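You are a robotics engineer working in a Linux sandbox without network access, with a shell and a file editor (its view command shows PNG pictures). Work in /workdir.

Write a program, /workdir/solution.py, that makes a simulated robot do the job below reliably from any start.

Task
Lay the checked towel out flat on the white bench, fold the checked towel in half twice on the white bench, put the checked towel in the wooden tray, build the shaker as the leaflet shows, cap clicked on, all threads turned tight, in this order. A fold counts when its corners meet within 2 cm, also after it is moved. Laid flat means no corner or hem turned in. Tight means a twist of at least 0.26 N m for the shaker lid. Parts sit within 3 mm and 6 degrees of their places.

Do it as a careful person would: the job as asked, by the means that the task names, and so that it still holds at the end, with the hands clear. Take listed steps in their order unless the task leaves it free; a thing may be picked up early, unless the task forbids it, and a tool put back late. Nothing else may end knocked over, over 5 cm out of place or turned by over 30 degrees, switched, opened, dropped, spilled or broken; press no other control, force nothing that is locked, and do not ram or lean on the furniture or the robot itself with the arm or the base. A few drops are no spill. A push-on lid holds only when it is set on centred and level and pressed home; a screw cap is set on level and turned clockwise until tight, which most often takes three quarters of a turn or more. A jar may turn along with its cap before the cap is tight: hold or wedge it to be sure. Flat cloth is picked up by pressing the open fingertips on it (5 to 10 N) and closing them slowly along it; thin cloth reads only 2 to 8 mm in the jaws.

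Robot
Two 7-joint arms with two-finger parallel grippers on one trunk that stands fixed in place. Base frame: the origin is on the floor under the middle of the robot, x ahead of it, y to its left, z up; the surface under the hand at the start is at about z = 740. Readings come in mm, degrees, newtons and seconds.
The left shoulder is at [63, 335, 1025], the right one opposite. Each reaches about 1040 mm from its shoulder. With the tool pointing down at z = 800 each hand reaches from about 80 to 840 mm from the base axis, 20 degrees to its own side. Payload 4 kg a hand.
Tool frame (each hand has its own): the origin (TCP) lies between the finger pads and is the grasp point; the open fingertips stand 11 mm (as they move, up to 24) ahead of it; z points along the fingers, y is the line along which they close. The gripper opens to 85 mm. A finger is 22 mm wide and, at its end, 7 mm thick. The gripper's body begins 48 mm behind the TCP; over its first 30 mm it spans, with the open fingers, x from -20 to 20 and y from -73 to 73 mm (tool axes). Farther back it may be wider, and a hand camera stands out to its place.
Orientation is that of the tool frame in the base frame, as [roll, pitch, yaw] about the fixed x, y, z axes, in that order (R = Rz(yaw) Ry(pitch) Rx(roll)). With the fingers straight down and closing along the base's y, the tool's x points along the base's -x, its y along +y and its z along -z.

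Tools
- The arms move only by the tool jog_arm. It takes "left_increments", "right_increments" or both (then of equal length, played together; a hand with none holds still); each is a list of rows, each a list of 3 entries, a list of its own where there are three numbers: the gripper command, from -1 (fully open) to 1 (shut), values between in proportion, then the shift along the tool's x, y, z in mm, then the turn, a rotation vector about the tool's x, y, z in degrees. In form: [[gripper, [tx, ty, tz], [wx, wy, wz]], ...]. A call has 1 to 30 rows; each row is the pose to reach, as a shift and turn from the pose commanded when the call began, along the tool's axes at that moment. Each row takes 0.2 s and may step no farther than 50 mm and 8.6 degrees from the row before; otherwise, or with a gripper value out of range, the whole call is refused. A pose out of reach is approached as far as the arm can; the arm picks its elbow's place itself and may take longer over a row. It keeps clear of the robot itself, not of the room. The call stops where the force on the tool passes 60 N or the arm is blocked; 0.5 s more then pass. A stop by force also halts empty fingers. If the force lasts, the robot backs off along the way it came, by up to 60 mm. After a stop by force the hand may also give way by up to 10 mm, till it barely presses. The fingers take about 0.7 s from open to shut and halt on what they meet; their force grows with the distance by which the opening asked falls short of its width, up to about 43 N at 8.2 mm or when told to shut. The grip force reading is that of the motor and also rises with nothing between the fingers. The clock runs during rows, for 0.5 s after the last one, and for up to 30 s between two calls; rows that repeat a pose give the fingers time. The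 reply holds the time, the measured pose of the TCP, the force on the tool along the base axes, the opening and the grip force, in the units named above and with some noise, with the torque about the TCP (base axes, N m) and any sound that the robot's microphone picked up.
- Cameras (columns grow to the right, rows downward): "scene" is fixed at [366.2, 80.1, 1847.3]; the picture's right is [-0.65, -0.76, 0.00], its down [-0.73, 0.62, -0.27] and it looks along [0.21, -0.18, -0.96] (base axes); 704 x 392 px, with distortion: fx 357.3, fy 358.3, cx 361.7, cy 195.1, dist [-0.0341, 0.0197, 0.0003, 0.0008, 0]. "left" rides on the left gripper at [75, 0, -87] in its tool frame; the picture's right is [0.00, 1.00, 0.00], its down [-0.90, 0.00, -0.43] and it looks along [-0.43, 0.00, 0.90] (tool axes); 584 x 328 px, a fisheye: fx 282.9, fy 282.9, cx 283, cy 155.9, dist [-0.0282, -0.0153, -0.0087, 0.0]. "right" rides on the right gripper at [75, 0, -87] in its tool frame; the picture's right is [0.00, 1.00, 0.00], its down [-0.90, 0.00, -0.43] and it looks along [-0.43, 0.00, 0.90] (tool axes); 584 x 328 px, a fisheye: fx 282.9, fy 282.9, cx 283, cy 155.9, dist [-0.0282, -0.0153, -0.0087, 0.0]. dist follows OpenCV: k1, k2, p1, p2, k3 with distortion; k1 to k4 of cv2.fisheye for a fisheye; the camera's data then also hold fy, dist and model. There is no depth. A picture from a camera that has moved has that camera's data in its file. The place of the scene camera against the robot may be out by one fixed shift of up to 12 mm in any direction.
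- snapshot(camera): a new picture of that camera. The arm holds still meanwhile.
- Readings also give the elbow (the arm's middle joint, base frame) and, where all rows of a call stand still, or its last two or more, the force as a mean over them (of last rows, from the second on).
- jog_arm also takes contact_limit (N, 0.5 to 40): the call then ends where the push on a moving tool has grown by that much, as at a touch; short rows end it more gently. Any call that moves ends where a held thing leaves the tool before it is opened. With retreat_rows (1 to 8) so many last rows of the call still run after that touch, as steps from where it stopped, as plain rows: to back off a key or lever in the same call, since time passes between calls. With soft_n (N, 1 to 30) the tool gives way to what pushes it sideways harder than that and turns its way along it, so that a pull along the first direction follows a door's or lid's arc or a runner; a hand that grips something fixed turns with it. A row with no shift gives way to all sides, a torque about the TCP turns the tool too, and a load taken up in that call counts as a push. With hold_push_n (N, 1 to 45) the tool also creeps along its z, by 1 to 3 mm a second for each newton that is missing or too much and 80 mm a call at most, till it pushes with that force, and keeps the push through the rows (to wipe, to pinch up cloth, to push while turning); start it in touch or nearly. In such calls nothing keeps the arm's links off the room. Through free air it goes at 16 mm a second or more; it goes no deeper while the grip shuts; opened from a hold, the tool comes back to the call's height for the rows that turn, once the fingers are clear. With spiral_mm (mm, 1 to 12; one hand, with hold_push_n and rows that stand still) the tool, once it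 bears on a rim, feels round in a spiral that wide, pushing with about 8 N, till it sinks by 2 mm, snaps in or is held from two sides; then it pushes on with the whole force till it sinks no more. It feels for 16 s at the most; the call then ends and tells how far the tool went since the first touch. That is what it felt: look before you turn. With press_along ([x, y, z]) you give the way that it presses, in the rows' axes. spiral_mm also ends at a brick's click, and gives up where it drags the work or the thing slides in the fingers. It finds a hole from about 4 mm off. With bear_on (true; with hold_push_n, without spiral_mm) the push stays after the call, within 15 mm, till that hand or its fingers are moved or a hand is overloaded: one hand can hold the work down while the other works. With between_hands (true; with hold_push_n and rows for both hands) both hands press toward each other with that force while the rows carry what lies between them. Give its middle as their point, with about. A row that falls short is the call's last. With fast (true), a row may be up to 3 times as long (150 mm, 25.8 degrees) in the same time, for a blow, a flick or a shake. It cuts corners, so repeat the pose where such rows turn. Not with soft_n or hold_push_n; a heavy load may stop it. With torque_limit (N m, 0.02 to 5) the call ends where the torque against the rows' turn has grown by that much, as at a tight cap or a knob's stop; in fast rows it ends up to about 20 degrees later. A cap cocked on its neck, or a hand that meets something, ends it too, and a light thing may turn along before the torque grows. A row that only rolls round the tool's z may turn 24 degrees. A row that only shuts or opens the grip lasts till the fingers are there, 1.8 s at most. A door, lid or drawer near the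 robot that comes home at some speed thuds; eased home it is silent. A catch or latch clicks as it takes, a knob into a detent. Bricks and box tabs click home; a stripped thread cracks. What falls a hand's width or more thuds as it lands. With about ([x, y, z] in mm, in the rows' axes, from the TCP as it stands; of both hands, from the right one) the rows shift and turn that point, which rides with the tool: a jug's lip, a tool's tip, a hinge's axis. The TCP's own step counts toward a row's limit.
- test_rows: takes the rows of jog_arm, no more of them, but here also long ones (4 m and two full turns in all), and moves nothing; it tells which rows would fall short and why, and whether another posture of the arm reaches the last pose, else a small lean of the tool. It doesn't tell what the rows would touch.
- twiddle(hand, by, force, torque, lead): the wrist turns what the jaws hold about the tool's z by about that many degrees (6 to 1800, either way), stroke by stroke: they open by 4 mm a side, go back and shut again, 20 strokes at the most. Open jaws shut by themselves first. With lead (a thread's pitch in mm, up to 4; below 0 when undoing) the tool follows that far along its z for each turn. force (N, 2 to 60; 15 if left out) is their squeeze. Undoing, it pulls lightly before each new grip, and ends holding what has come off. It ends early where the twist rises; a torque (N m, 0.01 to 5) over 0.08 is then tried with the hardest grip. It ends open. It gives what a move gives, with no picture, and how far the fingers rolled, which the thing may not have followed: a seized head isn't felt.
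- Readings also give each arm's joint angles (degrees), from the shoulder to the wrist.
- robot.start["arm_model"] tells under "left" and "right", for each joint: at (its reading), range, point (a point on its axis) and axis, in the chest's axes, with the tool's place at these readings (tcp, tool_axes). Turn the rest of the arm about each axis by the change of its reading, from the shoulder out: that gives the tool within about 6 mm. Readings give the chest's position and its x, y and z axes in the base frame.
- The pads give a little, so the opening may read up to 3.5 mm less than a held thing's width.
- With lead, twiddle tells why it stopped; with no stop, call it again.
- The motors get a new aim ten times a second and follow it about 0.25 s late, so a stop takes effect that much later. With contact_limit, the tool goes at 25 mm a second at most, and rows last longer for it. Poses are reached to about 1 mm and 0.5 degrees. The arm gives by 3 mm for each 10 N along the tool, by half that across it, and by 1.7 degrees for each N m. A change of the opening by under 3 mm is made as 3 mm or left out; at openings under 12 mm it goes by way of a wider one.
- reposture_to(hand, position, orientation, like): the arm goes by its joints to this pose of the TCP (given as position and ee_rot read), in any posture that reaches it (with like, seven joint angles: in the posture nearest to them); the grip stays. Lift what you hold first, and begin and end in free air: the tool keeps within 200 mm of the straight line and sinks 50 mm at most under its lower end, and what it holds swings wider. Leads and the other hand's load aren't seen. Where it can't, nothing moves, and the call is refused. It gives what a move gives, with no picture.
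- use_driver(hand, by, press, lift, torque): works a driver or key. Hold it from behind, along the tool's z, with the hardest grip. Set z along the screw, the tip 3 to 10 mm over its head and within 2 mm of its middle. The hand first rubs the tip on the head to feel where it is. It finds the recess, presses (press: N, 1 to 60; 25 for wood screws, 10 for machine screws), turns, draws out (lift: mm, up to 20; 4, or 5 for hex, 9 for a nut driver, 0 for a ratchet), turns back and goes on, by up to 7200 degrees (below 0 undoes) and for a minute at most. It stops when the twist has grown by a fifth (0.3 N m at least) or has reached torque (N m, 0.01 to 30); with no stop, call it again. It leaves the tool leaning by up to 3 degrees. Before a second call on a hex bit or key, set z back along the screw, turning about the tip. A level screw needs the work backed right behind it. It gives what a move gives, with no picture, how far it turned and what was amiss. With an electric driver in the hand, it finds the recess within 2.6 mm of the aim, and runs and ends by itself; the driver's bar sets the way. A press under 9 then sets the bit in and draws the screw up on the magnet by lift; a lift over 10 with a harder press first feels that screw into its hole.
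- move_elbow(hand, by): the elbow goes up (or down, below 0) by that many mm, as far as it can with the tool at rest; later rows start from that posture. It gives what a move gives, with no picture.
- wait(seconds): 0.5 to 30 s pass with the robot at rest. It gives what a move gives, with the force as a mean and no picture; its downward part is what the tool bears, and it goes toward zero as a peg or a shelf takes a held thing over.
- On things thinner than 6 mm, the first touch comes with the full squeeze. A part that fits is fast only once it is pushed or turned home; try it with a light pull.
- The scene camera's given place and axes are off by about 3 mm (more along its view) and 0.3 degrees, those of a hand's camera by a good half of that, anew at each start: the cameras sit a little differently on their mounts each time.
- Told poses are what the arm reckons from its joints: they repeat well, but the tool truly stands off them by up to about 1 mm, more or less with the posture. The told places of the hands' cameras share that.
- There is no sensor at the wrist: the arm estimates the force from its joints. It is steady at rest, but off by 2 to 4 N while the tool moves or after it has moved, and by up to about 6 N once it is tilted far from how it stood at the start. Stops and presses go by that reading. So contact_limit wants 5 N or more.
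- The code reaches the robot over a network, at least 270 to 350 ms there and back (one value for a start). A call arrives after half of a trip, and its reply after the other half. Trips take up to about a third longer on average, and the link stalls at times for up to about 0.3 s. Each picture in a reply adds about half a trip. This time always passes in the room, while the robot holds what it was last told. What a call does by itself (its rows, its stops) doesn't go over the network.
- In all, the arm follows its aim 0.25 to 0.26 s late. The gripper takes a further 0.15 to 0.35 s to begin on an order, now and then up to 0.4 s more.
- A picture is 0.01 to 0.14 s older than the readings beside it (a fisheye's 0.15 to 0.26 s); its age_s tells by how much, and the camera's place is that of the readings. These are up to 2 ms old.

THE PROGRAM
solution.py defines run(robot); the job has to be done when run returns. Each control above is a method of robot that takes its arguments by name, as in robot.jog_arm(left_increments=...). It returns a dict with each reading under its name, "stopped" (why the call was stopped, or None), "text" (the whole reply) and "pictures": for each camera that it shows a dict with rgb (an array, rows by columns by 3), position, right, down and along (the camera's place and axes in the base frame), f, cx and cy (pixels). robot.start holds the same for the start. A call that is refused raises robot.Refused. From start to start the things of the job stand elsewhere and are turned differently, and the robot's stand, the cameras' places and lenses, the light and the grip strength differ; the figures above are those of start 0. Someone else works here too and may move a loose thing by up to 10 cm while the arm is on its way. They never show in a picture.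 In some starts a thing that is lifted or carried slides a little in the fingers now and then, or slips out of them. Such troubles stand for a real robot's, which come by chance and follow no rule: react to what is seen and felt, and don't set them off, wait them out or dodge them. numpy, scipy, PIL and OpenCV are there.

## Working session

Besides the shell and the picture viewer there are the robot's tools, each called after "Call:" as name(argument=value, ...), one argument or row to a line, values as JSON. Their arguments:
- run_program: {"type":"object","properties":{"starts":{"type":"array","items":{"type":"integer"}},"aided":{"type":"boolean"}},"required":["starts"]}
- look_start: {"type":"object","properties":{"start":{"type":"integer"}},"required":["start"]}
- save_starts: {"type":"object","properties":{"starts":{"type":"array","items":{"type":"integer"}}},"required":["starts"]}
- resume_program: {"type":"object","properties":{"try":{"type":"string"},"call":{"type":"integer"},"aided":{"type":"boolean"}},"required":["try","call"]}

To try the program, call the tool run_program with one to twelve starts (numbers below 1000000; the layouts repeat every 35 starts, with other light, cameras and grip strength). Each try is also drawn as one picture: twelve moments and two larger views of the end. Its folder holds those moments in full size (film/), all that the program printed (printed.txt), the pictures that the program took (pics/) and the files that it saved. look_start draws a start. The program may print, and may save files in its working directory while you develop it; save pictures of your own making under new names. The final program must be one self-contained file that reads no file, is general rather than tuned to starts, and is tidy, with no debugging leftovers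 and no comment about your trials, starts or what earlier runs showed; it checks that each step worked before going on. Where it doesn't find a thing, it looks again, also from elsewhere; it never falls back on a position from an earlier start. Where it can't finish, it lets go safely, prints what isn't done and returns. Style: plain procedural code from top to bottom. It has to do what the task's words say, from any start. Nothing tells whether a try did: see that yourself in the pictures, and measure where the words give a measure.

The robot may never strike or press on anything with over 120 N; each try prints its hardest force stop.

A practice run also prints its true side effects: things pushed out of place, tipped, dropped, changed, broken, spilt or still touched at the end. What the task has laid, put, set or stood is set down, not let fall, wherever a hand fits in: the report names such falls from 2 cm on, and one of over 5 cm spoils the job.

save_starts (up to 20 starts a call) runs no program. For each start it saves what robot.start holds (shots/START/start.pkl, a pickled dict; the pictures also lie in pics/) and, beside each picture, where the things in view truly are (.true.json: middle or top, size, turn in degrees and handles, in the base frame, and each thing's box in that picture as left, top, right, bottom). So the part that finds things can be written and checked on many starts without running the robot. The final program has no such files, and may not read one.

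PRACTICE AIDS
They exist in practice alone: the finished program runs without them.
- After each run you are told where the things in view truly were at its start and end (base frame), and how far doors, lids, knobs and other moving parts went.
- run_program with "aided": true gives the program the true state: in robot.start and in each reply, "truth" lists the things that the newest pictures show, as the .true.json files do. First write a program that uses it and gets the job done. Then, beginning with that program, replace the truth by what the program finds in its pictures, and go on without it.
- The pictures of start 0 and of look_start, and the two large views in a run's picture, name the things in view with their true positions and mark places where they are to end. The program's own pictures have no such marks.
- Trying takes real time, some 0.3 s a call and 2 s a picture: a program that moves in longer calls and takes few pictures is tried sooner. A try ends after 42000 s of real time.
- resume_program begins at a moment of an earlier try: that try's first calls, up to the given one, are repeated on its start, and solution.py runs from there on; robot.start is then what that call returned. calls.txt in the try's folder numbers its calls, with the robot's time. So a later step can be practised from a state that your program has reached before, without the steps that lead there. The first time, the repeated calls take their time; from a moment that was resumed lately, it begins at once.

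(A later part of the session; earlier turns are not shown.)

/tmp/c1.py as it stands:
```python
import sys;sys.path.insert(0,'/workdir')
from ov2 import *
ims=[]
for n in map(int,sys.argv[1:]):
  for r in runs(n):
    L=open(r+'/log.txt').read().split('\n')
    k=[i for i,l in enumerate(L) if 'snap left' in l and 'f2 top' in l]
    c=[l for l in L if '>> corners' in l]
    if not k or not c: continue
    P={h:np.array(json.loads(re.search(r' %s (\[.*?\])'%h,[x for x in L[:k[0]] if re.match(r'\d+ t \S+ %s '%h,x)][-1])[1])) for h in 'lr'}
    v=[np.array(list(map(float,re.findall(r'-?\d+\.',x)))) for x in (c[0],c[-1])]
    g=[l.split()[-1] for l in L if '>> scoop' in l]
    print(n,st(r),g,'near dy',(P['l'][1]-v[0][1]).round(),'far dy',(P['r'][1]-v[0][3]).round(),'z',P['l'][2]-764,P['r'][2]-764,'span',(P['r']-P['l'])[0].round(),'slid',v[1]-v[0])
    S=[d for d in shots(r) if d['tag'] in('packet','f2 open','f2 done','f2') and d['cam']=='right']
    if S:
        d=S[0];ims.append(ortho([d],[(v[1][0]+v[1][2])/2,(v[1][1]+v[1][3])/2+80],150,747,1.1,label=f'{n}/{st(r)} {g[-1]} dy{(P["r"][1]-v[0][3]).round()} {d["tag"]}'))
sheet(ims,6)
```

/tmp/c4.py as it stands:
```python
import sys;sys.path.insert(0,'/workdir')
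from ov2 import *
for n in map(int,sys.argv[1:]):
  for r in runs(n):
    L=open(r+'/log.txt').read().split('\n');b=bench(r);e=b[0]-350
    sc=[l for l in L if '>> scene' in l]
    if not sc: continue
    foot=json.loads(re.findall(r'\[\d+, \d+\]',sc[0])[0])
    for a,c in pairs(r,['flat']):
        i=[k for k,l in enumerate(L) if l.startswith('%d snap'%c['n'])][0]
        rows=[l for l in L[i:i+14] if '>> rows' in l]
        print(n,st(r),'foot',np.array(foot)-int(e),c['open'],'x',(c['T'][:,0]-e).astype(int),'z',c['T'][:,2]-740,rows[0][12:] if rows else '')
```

View /tmp/v.png

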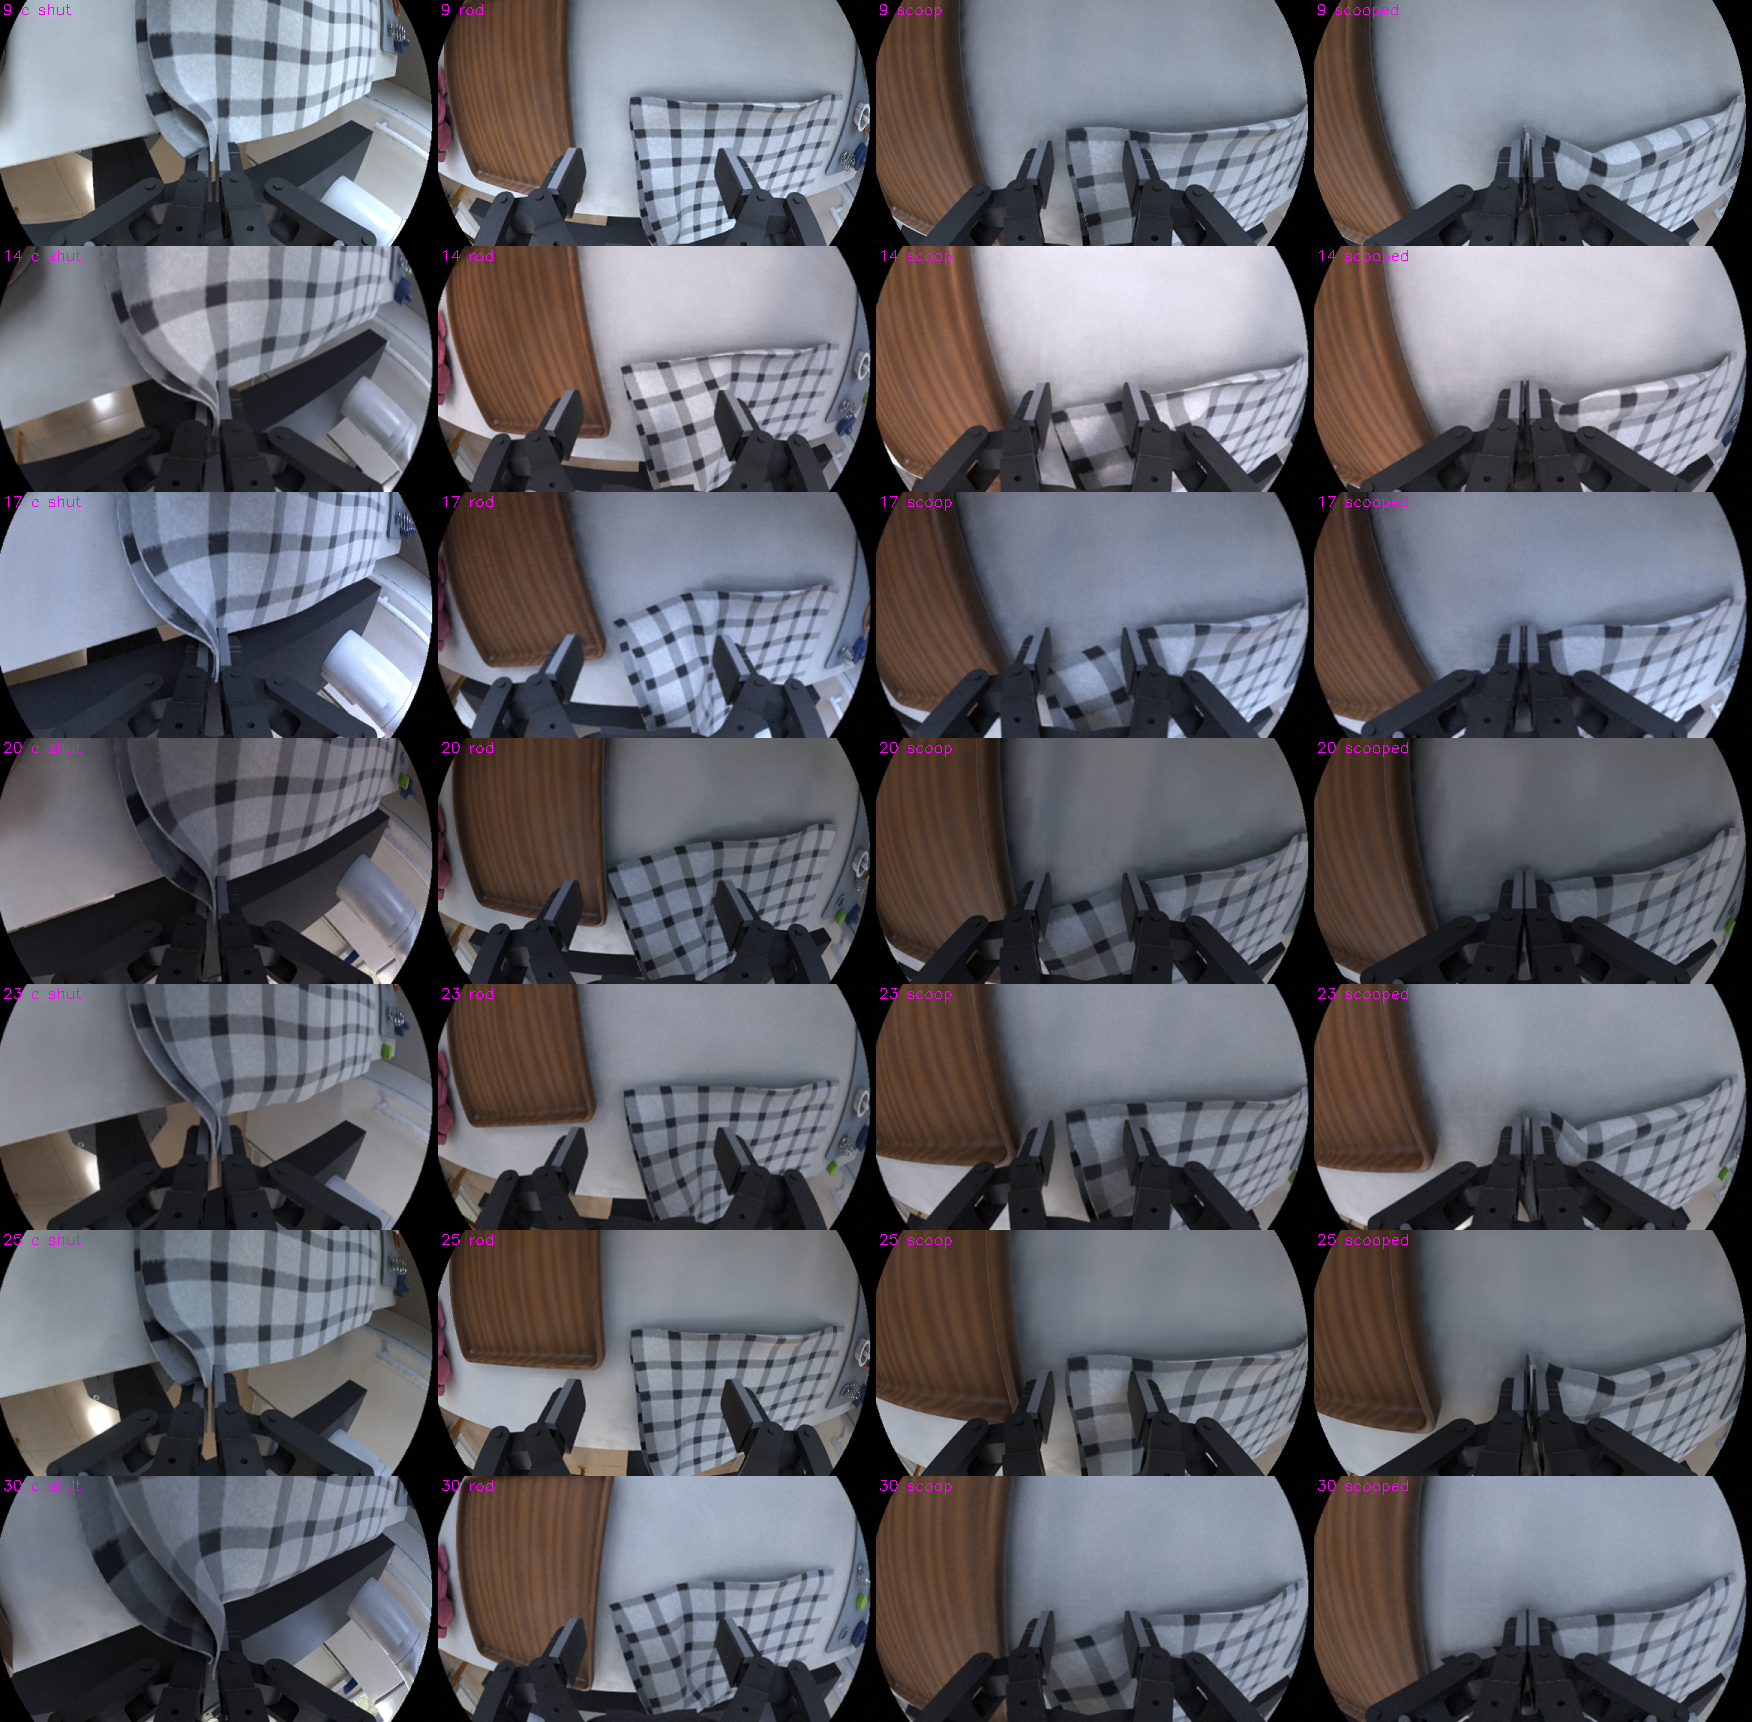

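```bash
cd /workdir && python3 /tmp/c1.py 34; python3 /tmp/c3.py 34; cat /tmp/b7.py; for s in 10 21; do grep -n -A8 ">> rod end" runs/034_start$s/log.txt | cut -c1-230 | head -32; done
```

```text
34 9 ['3.1'] near dy 174.0 far dy 178.0 z 129.79999999999995 128.89999999999998 span 206.0 slid [ 0.  0.  0. -1.]
34 10 ['2.9'] near dy 179.0 far dy 188.0 z 130.79999999999995 129.5 span 199.0 slid [ 0. -7.  0.  1.]
34 14 ['2.0'] near dy 170.0 far dy 163.0 z 129.5 128.20000000000005 span 209.0 slid [ 0.  4.  0. -5.]
34 21 ['3.6'] near dy 179.0 far dy 190.0 z 130.10000000000002 130.10000000000002 span 200.0 slid [0. 1. 0. 1.]
34 23 ['2.9'] near dy 170.0 far dy 185.0 z 129.70000000000005 129.89999999999998 span 200.0 slid [ 0.  0.  0. -1.]
34 25 ['2.8'] near dy 173.0 far dy 182.0 z 130.39999999999998 129.5 span 206.0 slid [ 0.  3.  0. -7.]
34 32 ['6.5', '4.3'] near dy 186.0 far dy 182.0 z 130.20000000000005 129.39999999999998 span 196.0 slid [ 0.  2.  0. -9.]
run     | f1 A,D-finger, zA | shut A,D | top A,D | far-A far-D span | laid: A-tip xy, tip-C xy | open A-C D-C | rot
34/9  |   -5   -6   -8 |   12   16 |   15   17 |  191  189  206 |   10   -1   10   24 |    7   -6   13  -17 |   -5 | near-C   -1   -9
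34/10 |   -1   -4  -14 |    9   11 |    1    3 |  198  196  199 |    1  -20   10   28 |    7   -6    7  -15 |   -4 | near-C   -1   -3
34/14 |   -6   -4   -8 |   10   11 |    1    2 |  208  207  209 |    2  -22    8   30 |   -6   -2   -2  -13 |   -4 | near-C   -1   -1
34/21 |   -3   -3  -11 |    4    3 |    4    2 |  196  198  200 |    4  -17    5   28 |    1   -1    2   -3 |   -6 | near-C   -6   -2
34/23 |   -4   -2   -8 |    9    9 |    8    8 |  192  192  200 |    7  -16   10   31 |    5   -6    9  -10 |   -7 | near-C   -1    1
34/25 |   -5   -7  -10 |   14   18 |   14   18 |  192  188  206 |   10    4   10   40 |    8    8   14    6 |   -8 | near-C   -2    9
34/32 |   -8   -5   -5 |    0    4 |    1    4 |  195  192  196 |    1   -7    3   36 |  -11   10    2  -10 |   -5 | near-C   -7    5
import sys;sys.path.insert(0,'/workdir')
from ov2 import *
n=int(sys.argv[1]);ims=[]
for s in map(int,sys.argv[2].split(',')):
    r=f'/workdir/runs/{n:03d}_start{s}';b=bench(r)
    for a,c in pairs(r,sys.argv[3].split(',')):
        ims.append(ortho([a,c],b+[-130,-310],270,743,1.3,label=f"{s} {a['tag']}"))
sheet(ims,int(sys.argv[4]))
287:    >> rod end moved [-14.  12.]
288-80 t 198.9 r [450.4, 62.0, 811.4] [178, 0, 0] F [0.9, -0.2, -1.5] gap 44.4 0.1 q [47, 48, 3, 79, -1, 55, -45] el [275, -106, 1309] take_left_side/scoop 
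289-81 t 201.5 r [450.6, 62.6, 782.1] [178, 0, 0] F [-0.4, -0.8, 1.5] gap 44.4 0.0 q [47, 50, 3, 80, -1, 51, -45] el [283, -97, 1295] take_left_side/scoop stopped in row 6 (right hand): the force on the tool changed by as much as 
290-82 t 204.1 r [450.6, 63.3, 822.4] [178, 0, 0] F [-1.3, -1.3, -2.2] gap 44.4 0.2 q [47, 47, 3, 78, -1, 56, -45] el [271, -108, 1313] take_left_side/let_go 
291-83 t 205.6 r [461.9, 58.7, 859.7] [180, 0, 0] F [-0.1, 0.3, -0.9] gap 80.3 0.0 q [45, 44, 2, 77, -2, 60, -43] el [268, -128, 1330] fold_along/take_left_side 
292-84 snap right 80.3 rod
293-   TW rod 84 [[266, 20, 831], [266, -244, 741], [267, -253, 743], [268, 21, 837]] 0.48 837.0
294-   TR [547.0, 247.0, 746.0] 21.0
295-   AT bottle [569.0, -399.0, 823.0] 0 139.0 [748.0, 898.0]
--
301:    >> rod end moved [ 1. -1.]
302-85 t 208.0 r [451.8, 60.8, 810.3] [178, 0, 0] F [-1.0, -0.7, -0.2] gap 44.4 0.1 q [47, 48, 3, 80, -1, 54, -45] el [275, -106, 1309] take_left_side/scoop 
303-86 t 210.6 r [452.1, 60.9, 781.9] [178, 0, 0] F [0.0, -0.9, -0.6] gap 44.4 0.1 q [47, 50, 3, 81, -1, 50, -45] el [283, -98, 1296] take_left_side/scoop stopped in row 5 (right hand): the force on the tool changed by as much as 
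304-87 t 213.0 r [451.7, 61.5, 821.7] [178, 0, 0] F [0.0, -0.8, -2.3] gap 44.4 0.1 q [48, 47, 3, 79, 0, 56, -45] el [271, -108, 1313] take_left_side/let_go 
305-88 t 214.6 r [462.2, 58.0, 860.0] [-180, 0, 0] F [-0.9, -0.2, -1.4] gap 80.3 0.0 q [45, 43, 2, 78, -2, 59, -43] el [269, -131, 1331] fold_along/take_left_side 
306-89 snap right 80.3 rod
307-   TW rod 89 [[266, 20, 831], [266, -244, 741], [267, -253, 743], [268, 21, 837]] 0.48 837.0
308-   TR [547.0, 248.0, 746.0] 21.0
309-   AT bottle [569.0, -399.0, 823.0] 0 139.0 [748.0, 898.0]
--
315:    >> rod end moved [-0.  0.]
316-90 t 216.3 r [451.6, 60.1, 810.7] [178, 0, 0] F [-0.1, -0.5, 0.3] gap 44.4 0.0 q [47, 48, 3, 80, -1, 55, -45] el [276, -107, 1309] take_left_side/scoop 
317-91 t 218.8 r [451.8, 59.5, 770.4] [178, 0, -1] F [0.7, -1.7, 2.0] gap 44.4 0.0 q [47, 51, 3, 81, -1, 50, -45] el [288, -95, 1290] take_left_side/scoop 
318-92 snap right 44.4 scoop
319-   TW scoop 92 [[266, 20, 831], [266, -244, 741], [267, -253, 743], [268, 21, 837]] 0.48 837.0
320-   TR [548.0, 249.0, 746.0] 20.0
321-   AT bottle [569.0, -399.0, 823.0] 0 139.0 [748.0, 898.0]
322-   AT ball [370.0, -318.0, 768.0] 0 -90.0 [749.0, 787.0]
323-   AT strainer [460.0, -318.0, 767.0] 0 -90.0 [748.0, 787.0]
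286:    >> rod end moved [-7. 10.]
287-79 t 202.0 r [505.7, 10.9, 809.4] [178, 0, -2] F [-1.0, 1.9, 1.2] gap 43.5 0.0 q [40, 48, 3, 78, -1, 55, -39] el [305, -132, 1304] take_left_side/scoop 
288-80 t 204.7 r [505.5, 11.5, 781.2] [178, 0, -2] F [0.2, 0.9, -0.3] gap 43.5 0.0 q [40, 51, 3, 79, -1, 52, -39] el [314, -126, 1291] take_left_side/scoop stopped in row 5 (right hand): the force on the tool changed by as much as
289-81 t 207.2 r [505.9, 12.0, 821.7] [178, 0, -2] F [-0.2, 1.0, -3.1] gap 43.5 0.0 q [40, 48, 3, 77, -1, 57, -39] el [302, -135, 1309] take_left_side/let_go 
290-82 t 208.8 r [515.9, 7.2, 859.9] [180, 0, 0] F [0.2, 1.0, -0.2] gap 80.7 0.0 q [38, 44, 2, 75, -1, 60, -36] el [296, -154, 1326] fold_along/take_left_side 
291-83 snap right 80.7 rod
292-   TW rod 83 [[337, -25, 869], [303, -265, 715], [298, -277, 716], [336, -27, 865]] 0.45 869.0
293-   TR [578.0, 151.0, 746.0] -3.0
294-   AT bottle [696.0, -445.0, 815.0] 0 -160.0 [740.0, 890.0]
--
300:    >> rod end moved [ 0. -1.]
301-84 t 210.7 r [505.8, 9.6, 810.3] [178, 0, -2] F [0.2, 1.0, 0.4] gap 43.5 0.1 q [40, 48, 3, 78, -1, 55, -39] el [306, -134, 1305] take_left_side/scoop 
302-85 t 213.2 r [505.9, 9.2, 770.1] [178, 0, -2] F [0.5, 0.7, -0.6] gap 43.5 0.1 q [39, 52, 3, 79, -1, 50, -39] el [319, -124, 1285] take_left_side/scoop 
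303-86 snap right 43.5 scoop
304-   TW scoop 86 [[337, -26, 869], [303, -265, 715], [298, -277, 717], [336, -27, 865]] 0.45 869.0
305-   TR [578.0, 151.0, 746.0] -3.0
306-   AT bottle [696.0, -445.0, 815.0] 0 -160.0 [740.0, 890.0]
307-   AT ball [454.0, -475.0, 767.0] 0 165.0 [748.0, 786.0]
308-   AT strainer [489.0, -384.0, 767.0] 0 -89.0 [748.0, 787.0]
```

View /tmp/v.png

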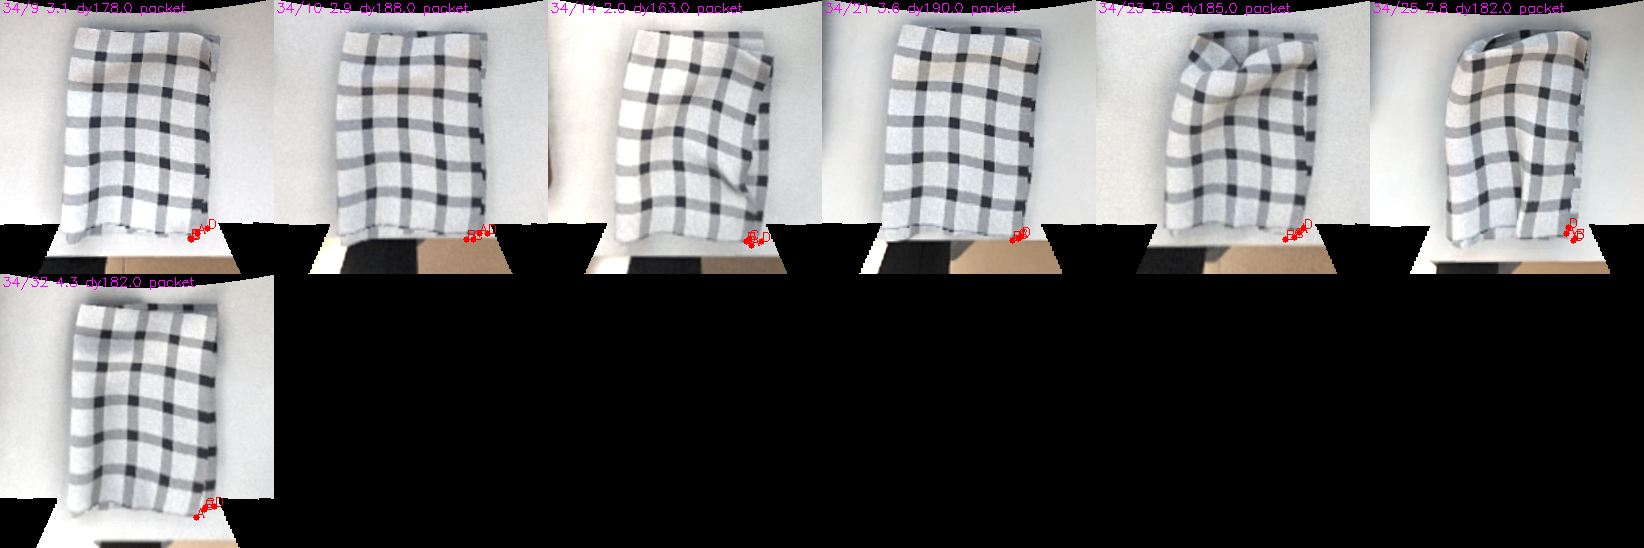

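```bash
cd /workdir && python3 /tmp/b7.py 34 14,18,2,32 l1,flat 5; python3 /tmp/c4.py 34
```

```text
34 2 foot [453 462] 1.0 x [463 458   8   8] z [4 1 1 1] [8 8 8 8 8 8 8 8 8 8 8] [26 30 32 30 36  8 32 22]
34 2 foot [453 462] 0.98 x [483 416  11  27] z [ 1 10  1  1] [7 8 8 8 8 8 8 8 8 8 8] [ 8  8  8  8 16 28 24 30]
34 2 foot [453 462] 0.54 x [257 271 195 212] z [ 1 10  1  1] [8 8 8 8 8 8 0 0 0 0 0] [36 36 36 36 38 38 34 32]
34 2 foot [453 462] 0.91 x [426 438  41  57] z [ 1 12  1  1] [6 8 8 8 8 8 8 8 8 8 8] [8 8 8 8 8 8 8 8]
34 9 foot [423 414] 0.96 x [421 412 -18 -17] z [  6   1 -28 -25] [8 8 8 8 8 8 8 8 8 8 0] [18 34 36 34 34 36 32 22]
34 10 foot [446 397] 0.93 x [402 390 -14  -6] z [  9   1 -40 -43] [8 8 8 8 8 8 8 8 8 8 0] [24 30 32 30 34  8 28 30]
34 14 foot [474 466] 0.96 x [414 450  21  22] z [1 1 1 1] [6 8 8 8 8 8 8 8 8 8 8] [16  8  8  8 10  8  8  8]
34 14 foot [474 466] 1.0 x [478 472  20  25] z [1 6 1 1] [8 8 7 7 8 8 8 8 8 7 7] [16 32 36 26 14 18 18 26]
34 17 foot [440 456] 1.0 x [426 444  -6  -8] z [1 2 1 4] [8 8 8 8 8 8 8 8 8 8 8] [26 34 34 32 20 22 14 18]
34 18 foot [562 562] 0.98 x [473 467  24  33] z [4 8 1 1] [8 8 8 8 8 8 8 8 8 8 8] [20 28 16 10 32 30  8 10]
34 18 foot [562 562] 0.94 x [456 400  18  26] z [3 1 1 1] [8 8 8 8 8 8 8 8 8 8 0] [38 40 40 40 44 44 16 34]
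34 20 foot [413 437] 0.96 x [416 423 -19  -3] z [  5   1 -26 -31] [8 8 8 8 8 8 8 8 8 8 2] [30 34 36 34 34  8 30 22]
34 21 foot [439 489] 1.0 x [469 447   1  15] z [6 8 1 1] [8 8 8 8 8 8 8 8 8 8 8] [18  8 36 34 30 22 18 32]
34 23 foot [559 559] 1.0 x [470 476  21  15] z [1 1 1 1] [8 8 8 8 8 8 8 8 8 8 8] [30 32 32 32 36  8 28 30]
34 25 foot [451 476] 1.0 x [460 461  10   7] z [ 3 12  1  2] [8 8 8 8 8 8 8 8 8 8 8] [24 34 38 36 32 34 30 30]
34 30 foot [420 420] 0.99 x [423 424 -22 -12] z [  3   3 -18 -23] [8 8 8 8 8 8 8 8 8 8 0] [28 32 34 32 36  8 32 30]
34 32 foot [456 456] 1.0 x [462 462   6   6] z [1 1 1 1] [8 8 8 8 8 8 8 8 8 8 8] [30 34 36 34 34 36 34 28]
34 32 foot [456 456] 1.0 x [462 463  17   6] z [1 1 1 1] [8 8 8 8 8 8 8 8 8 8 8] [16 34 36 34 32 34 32 26]
```

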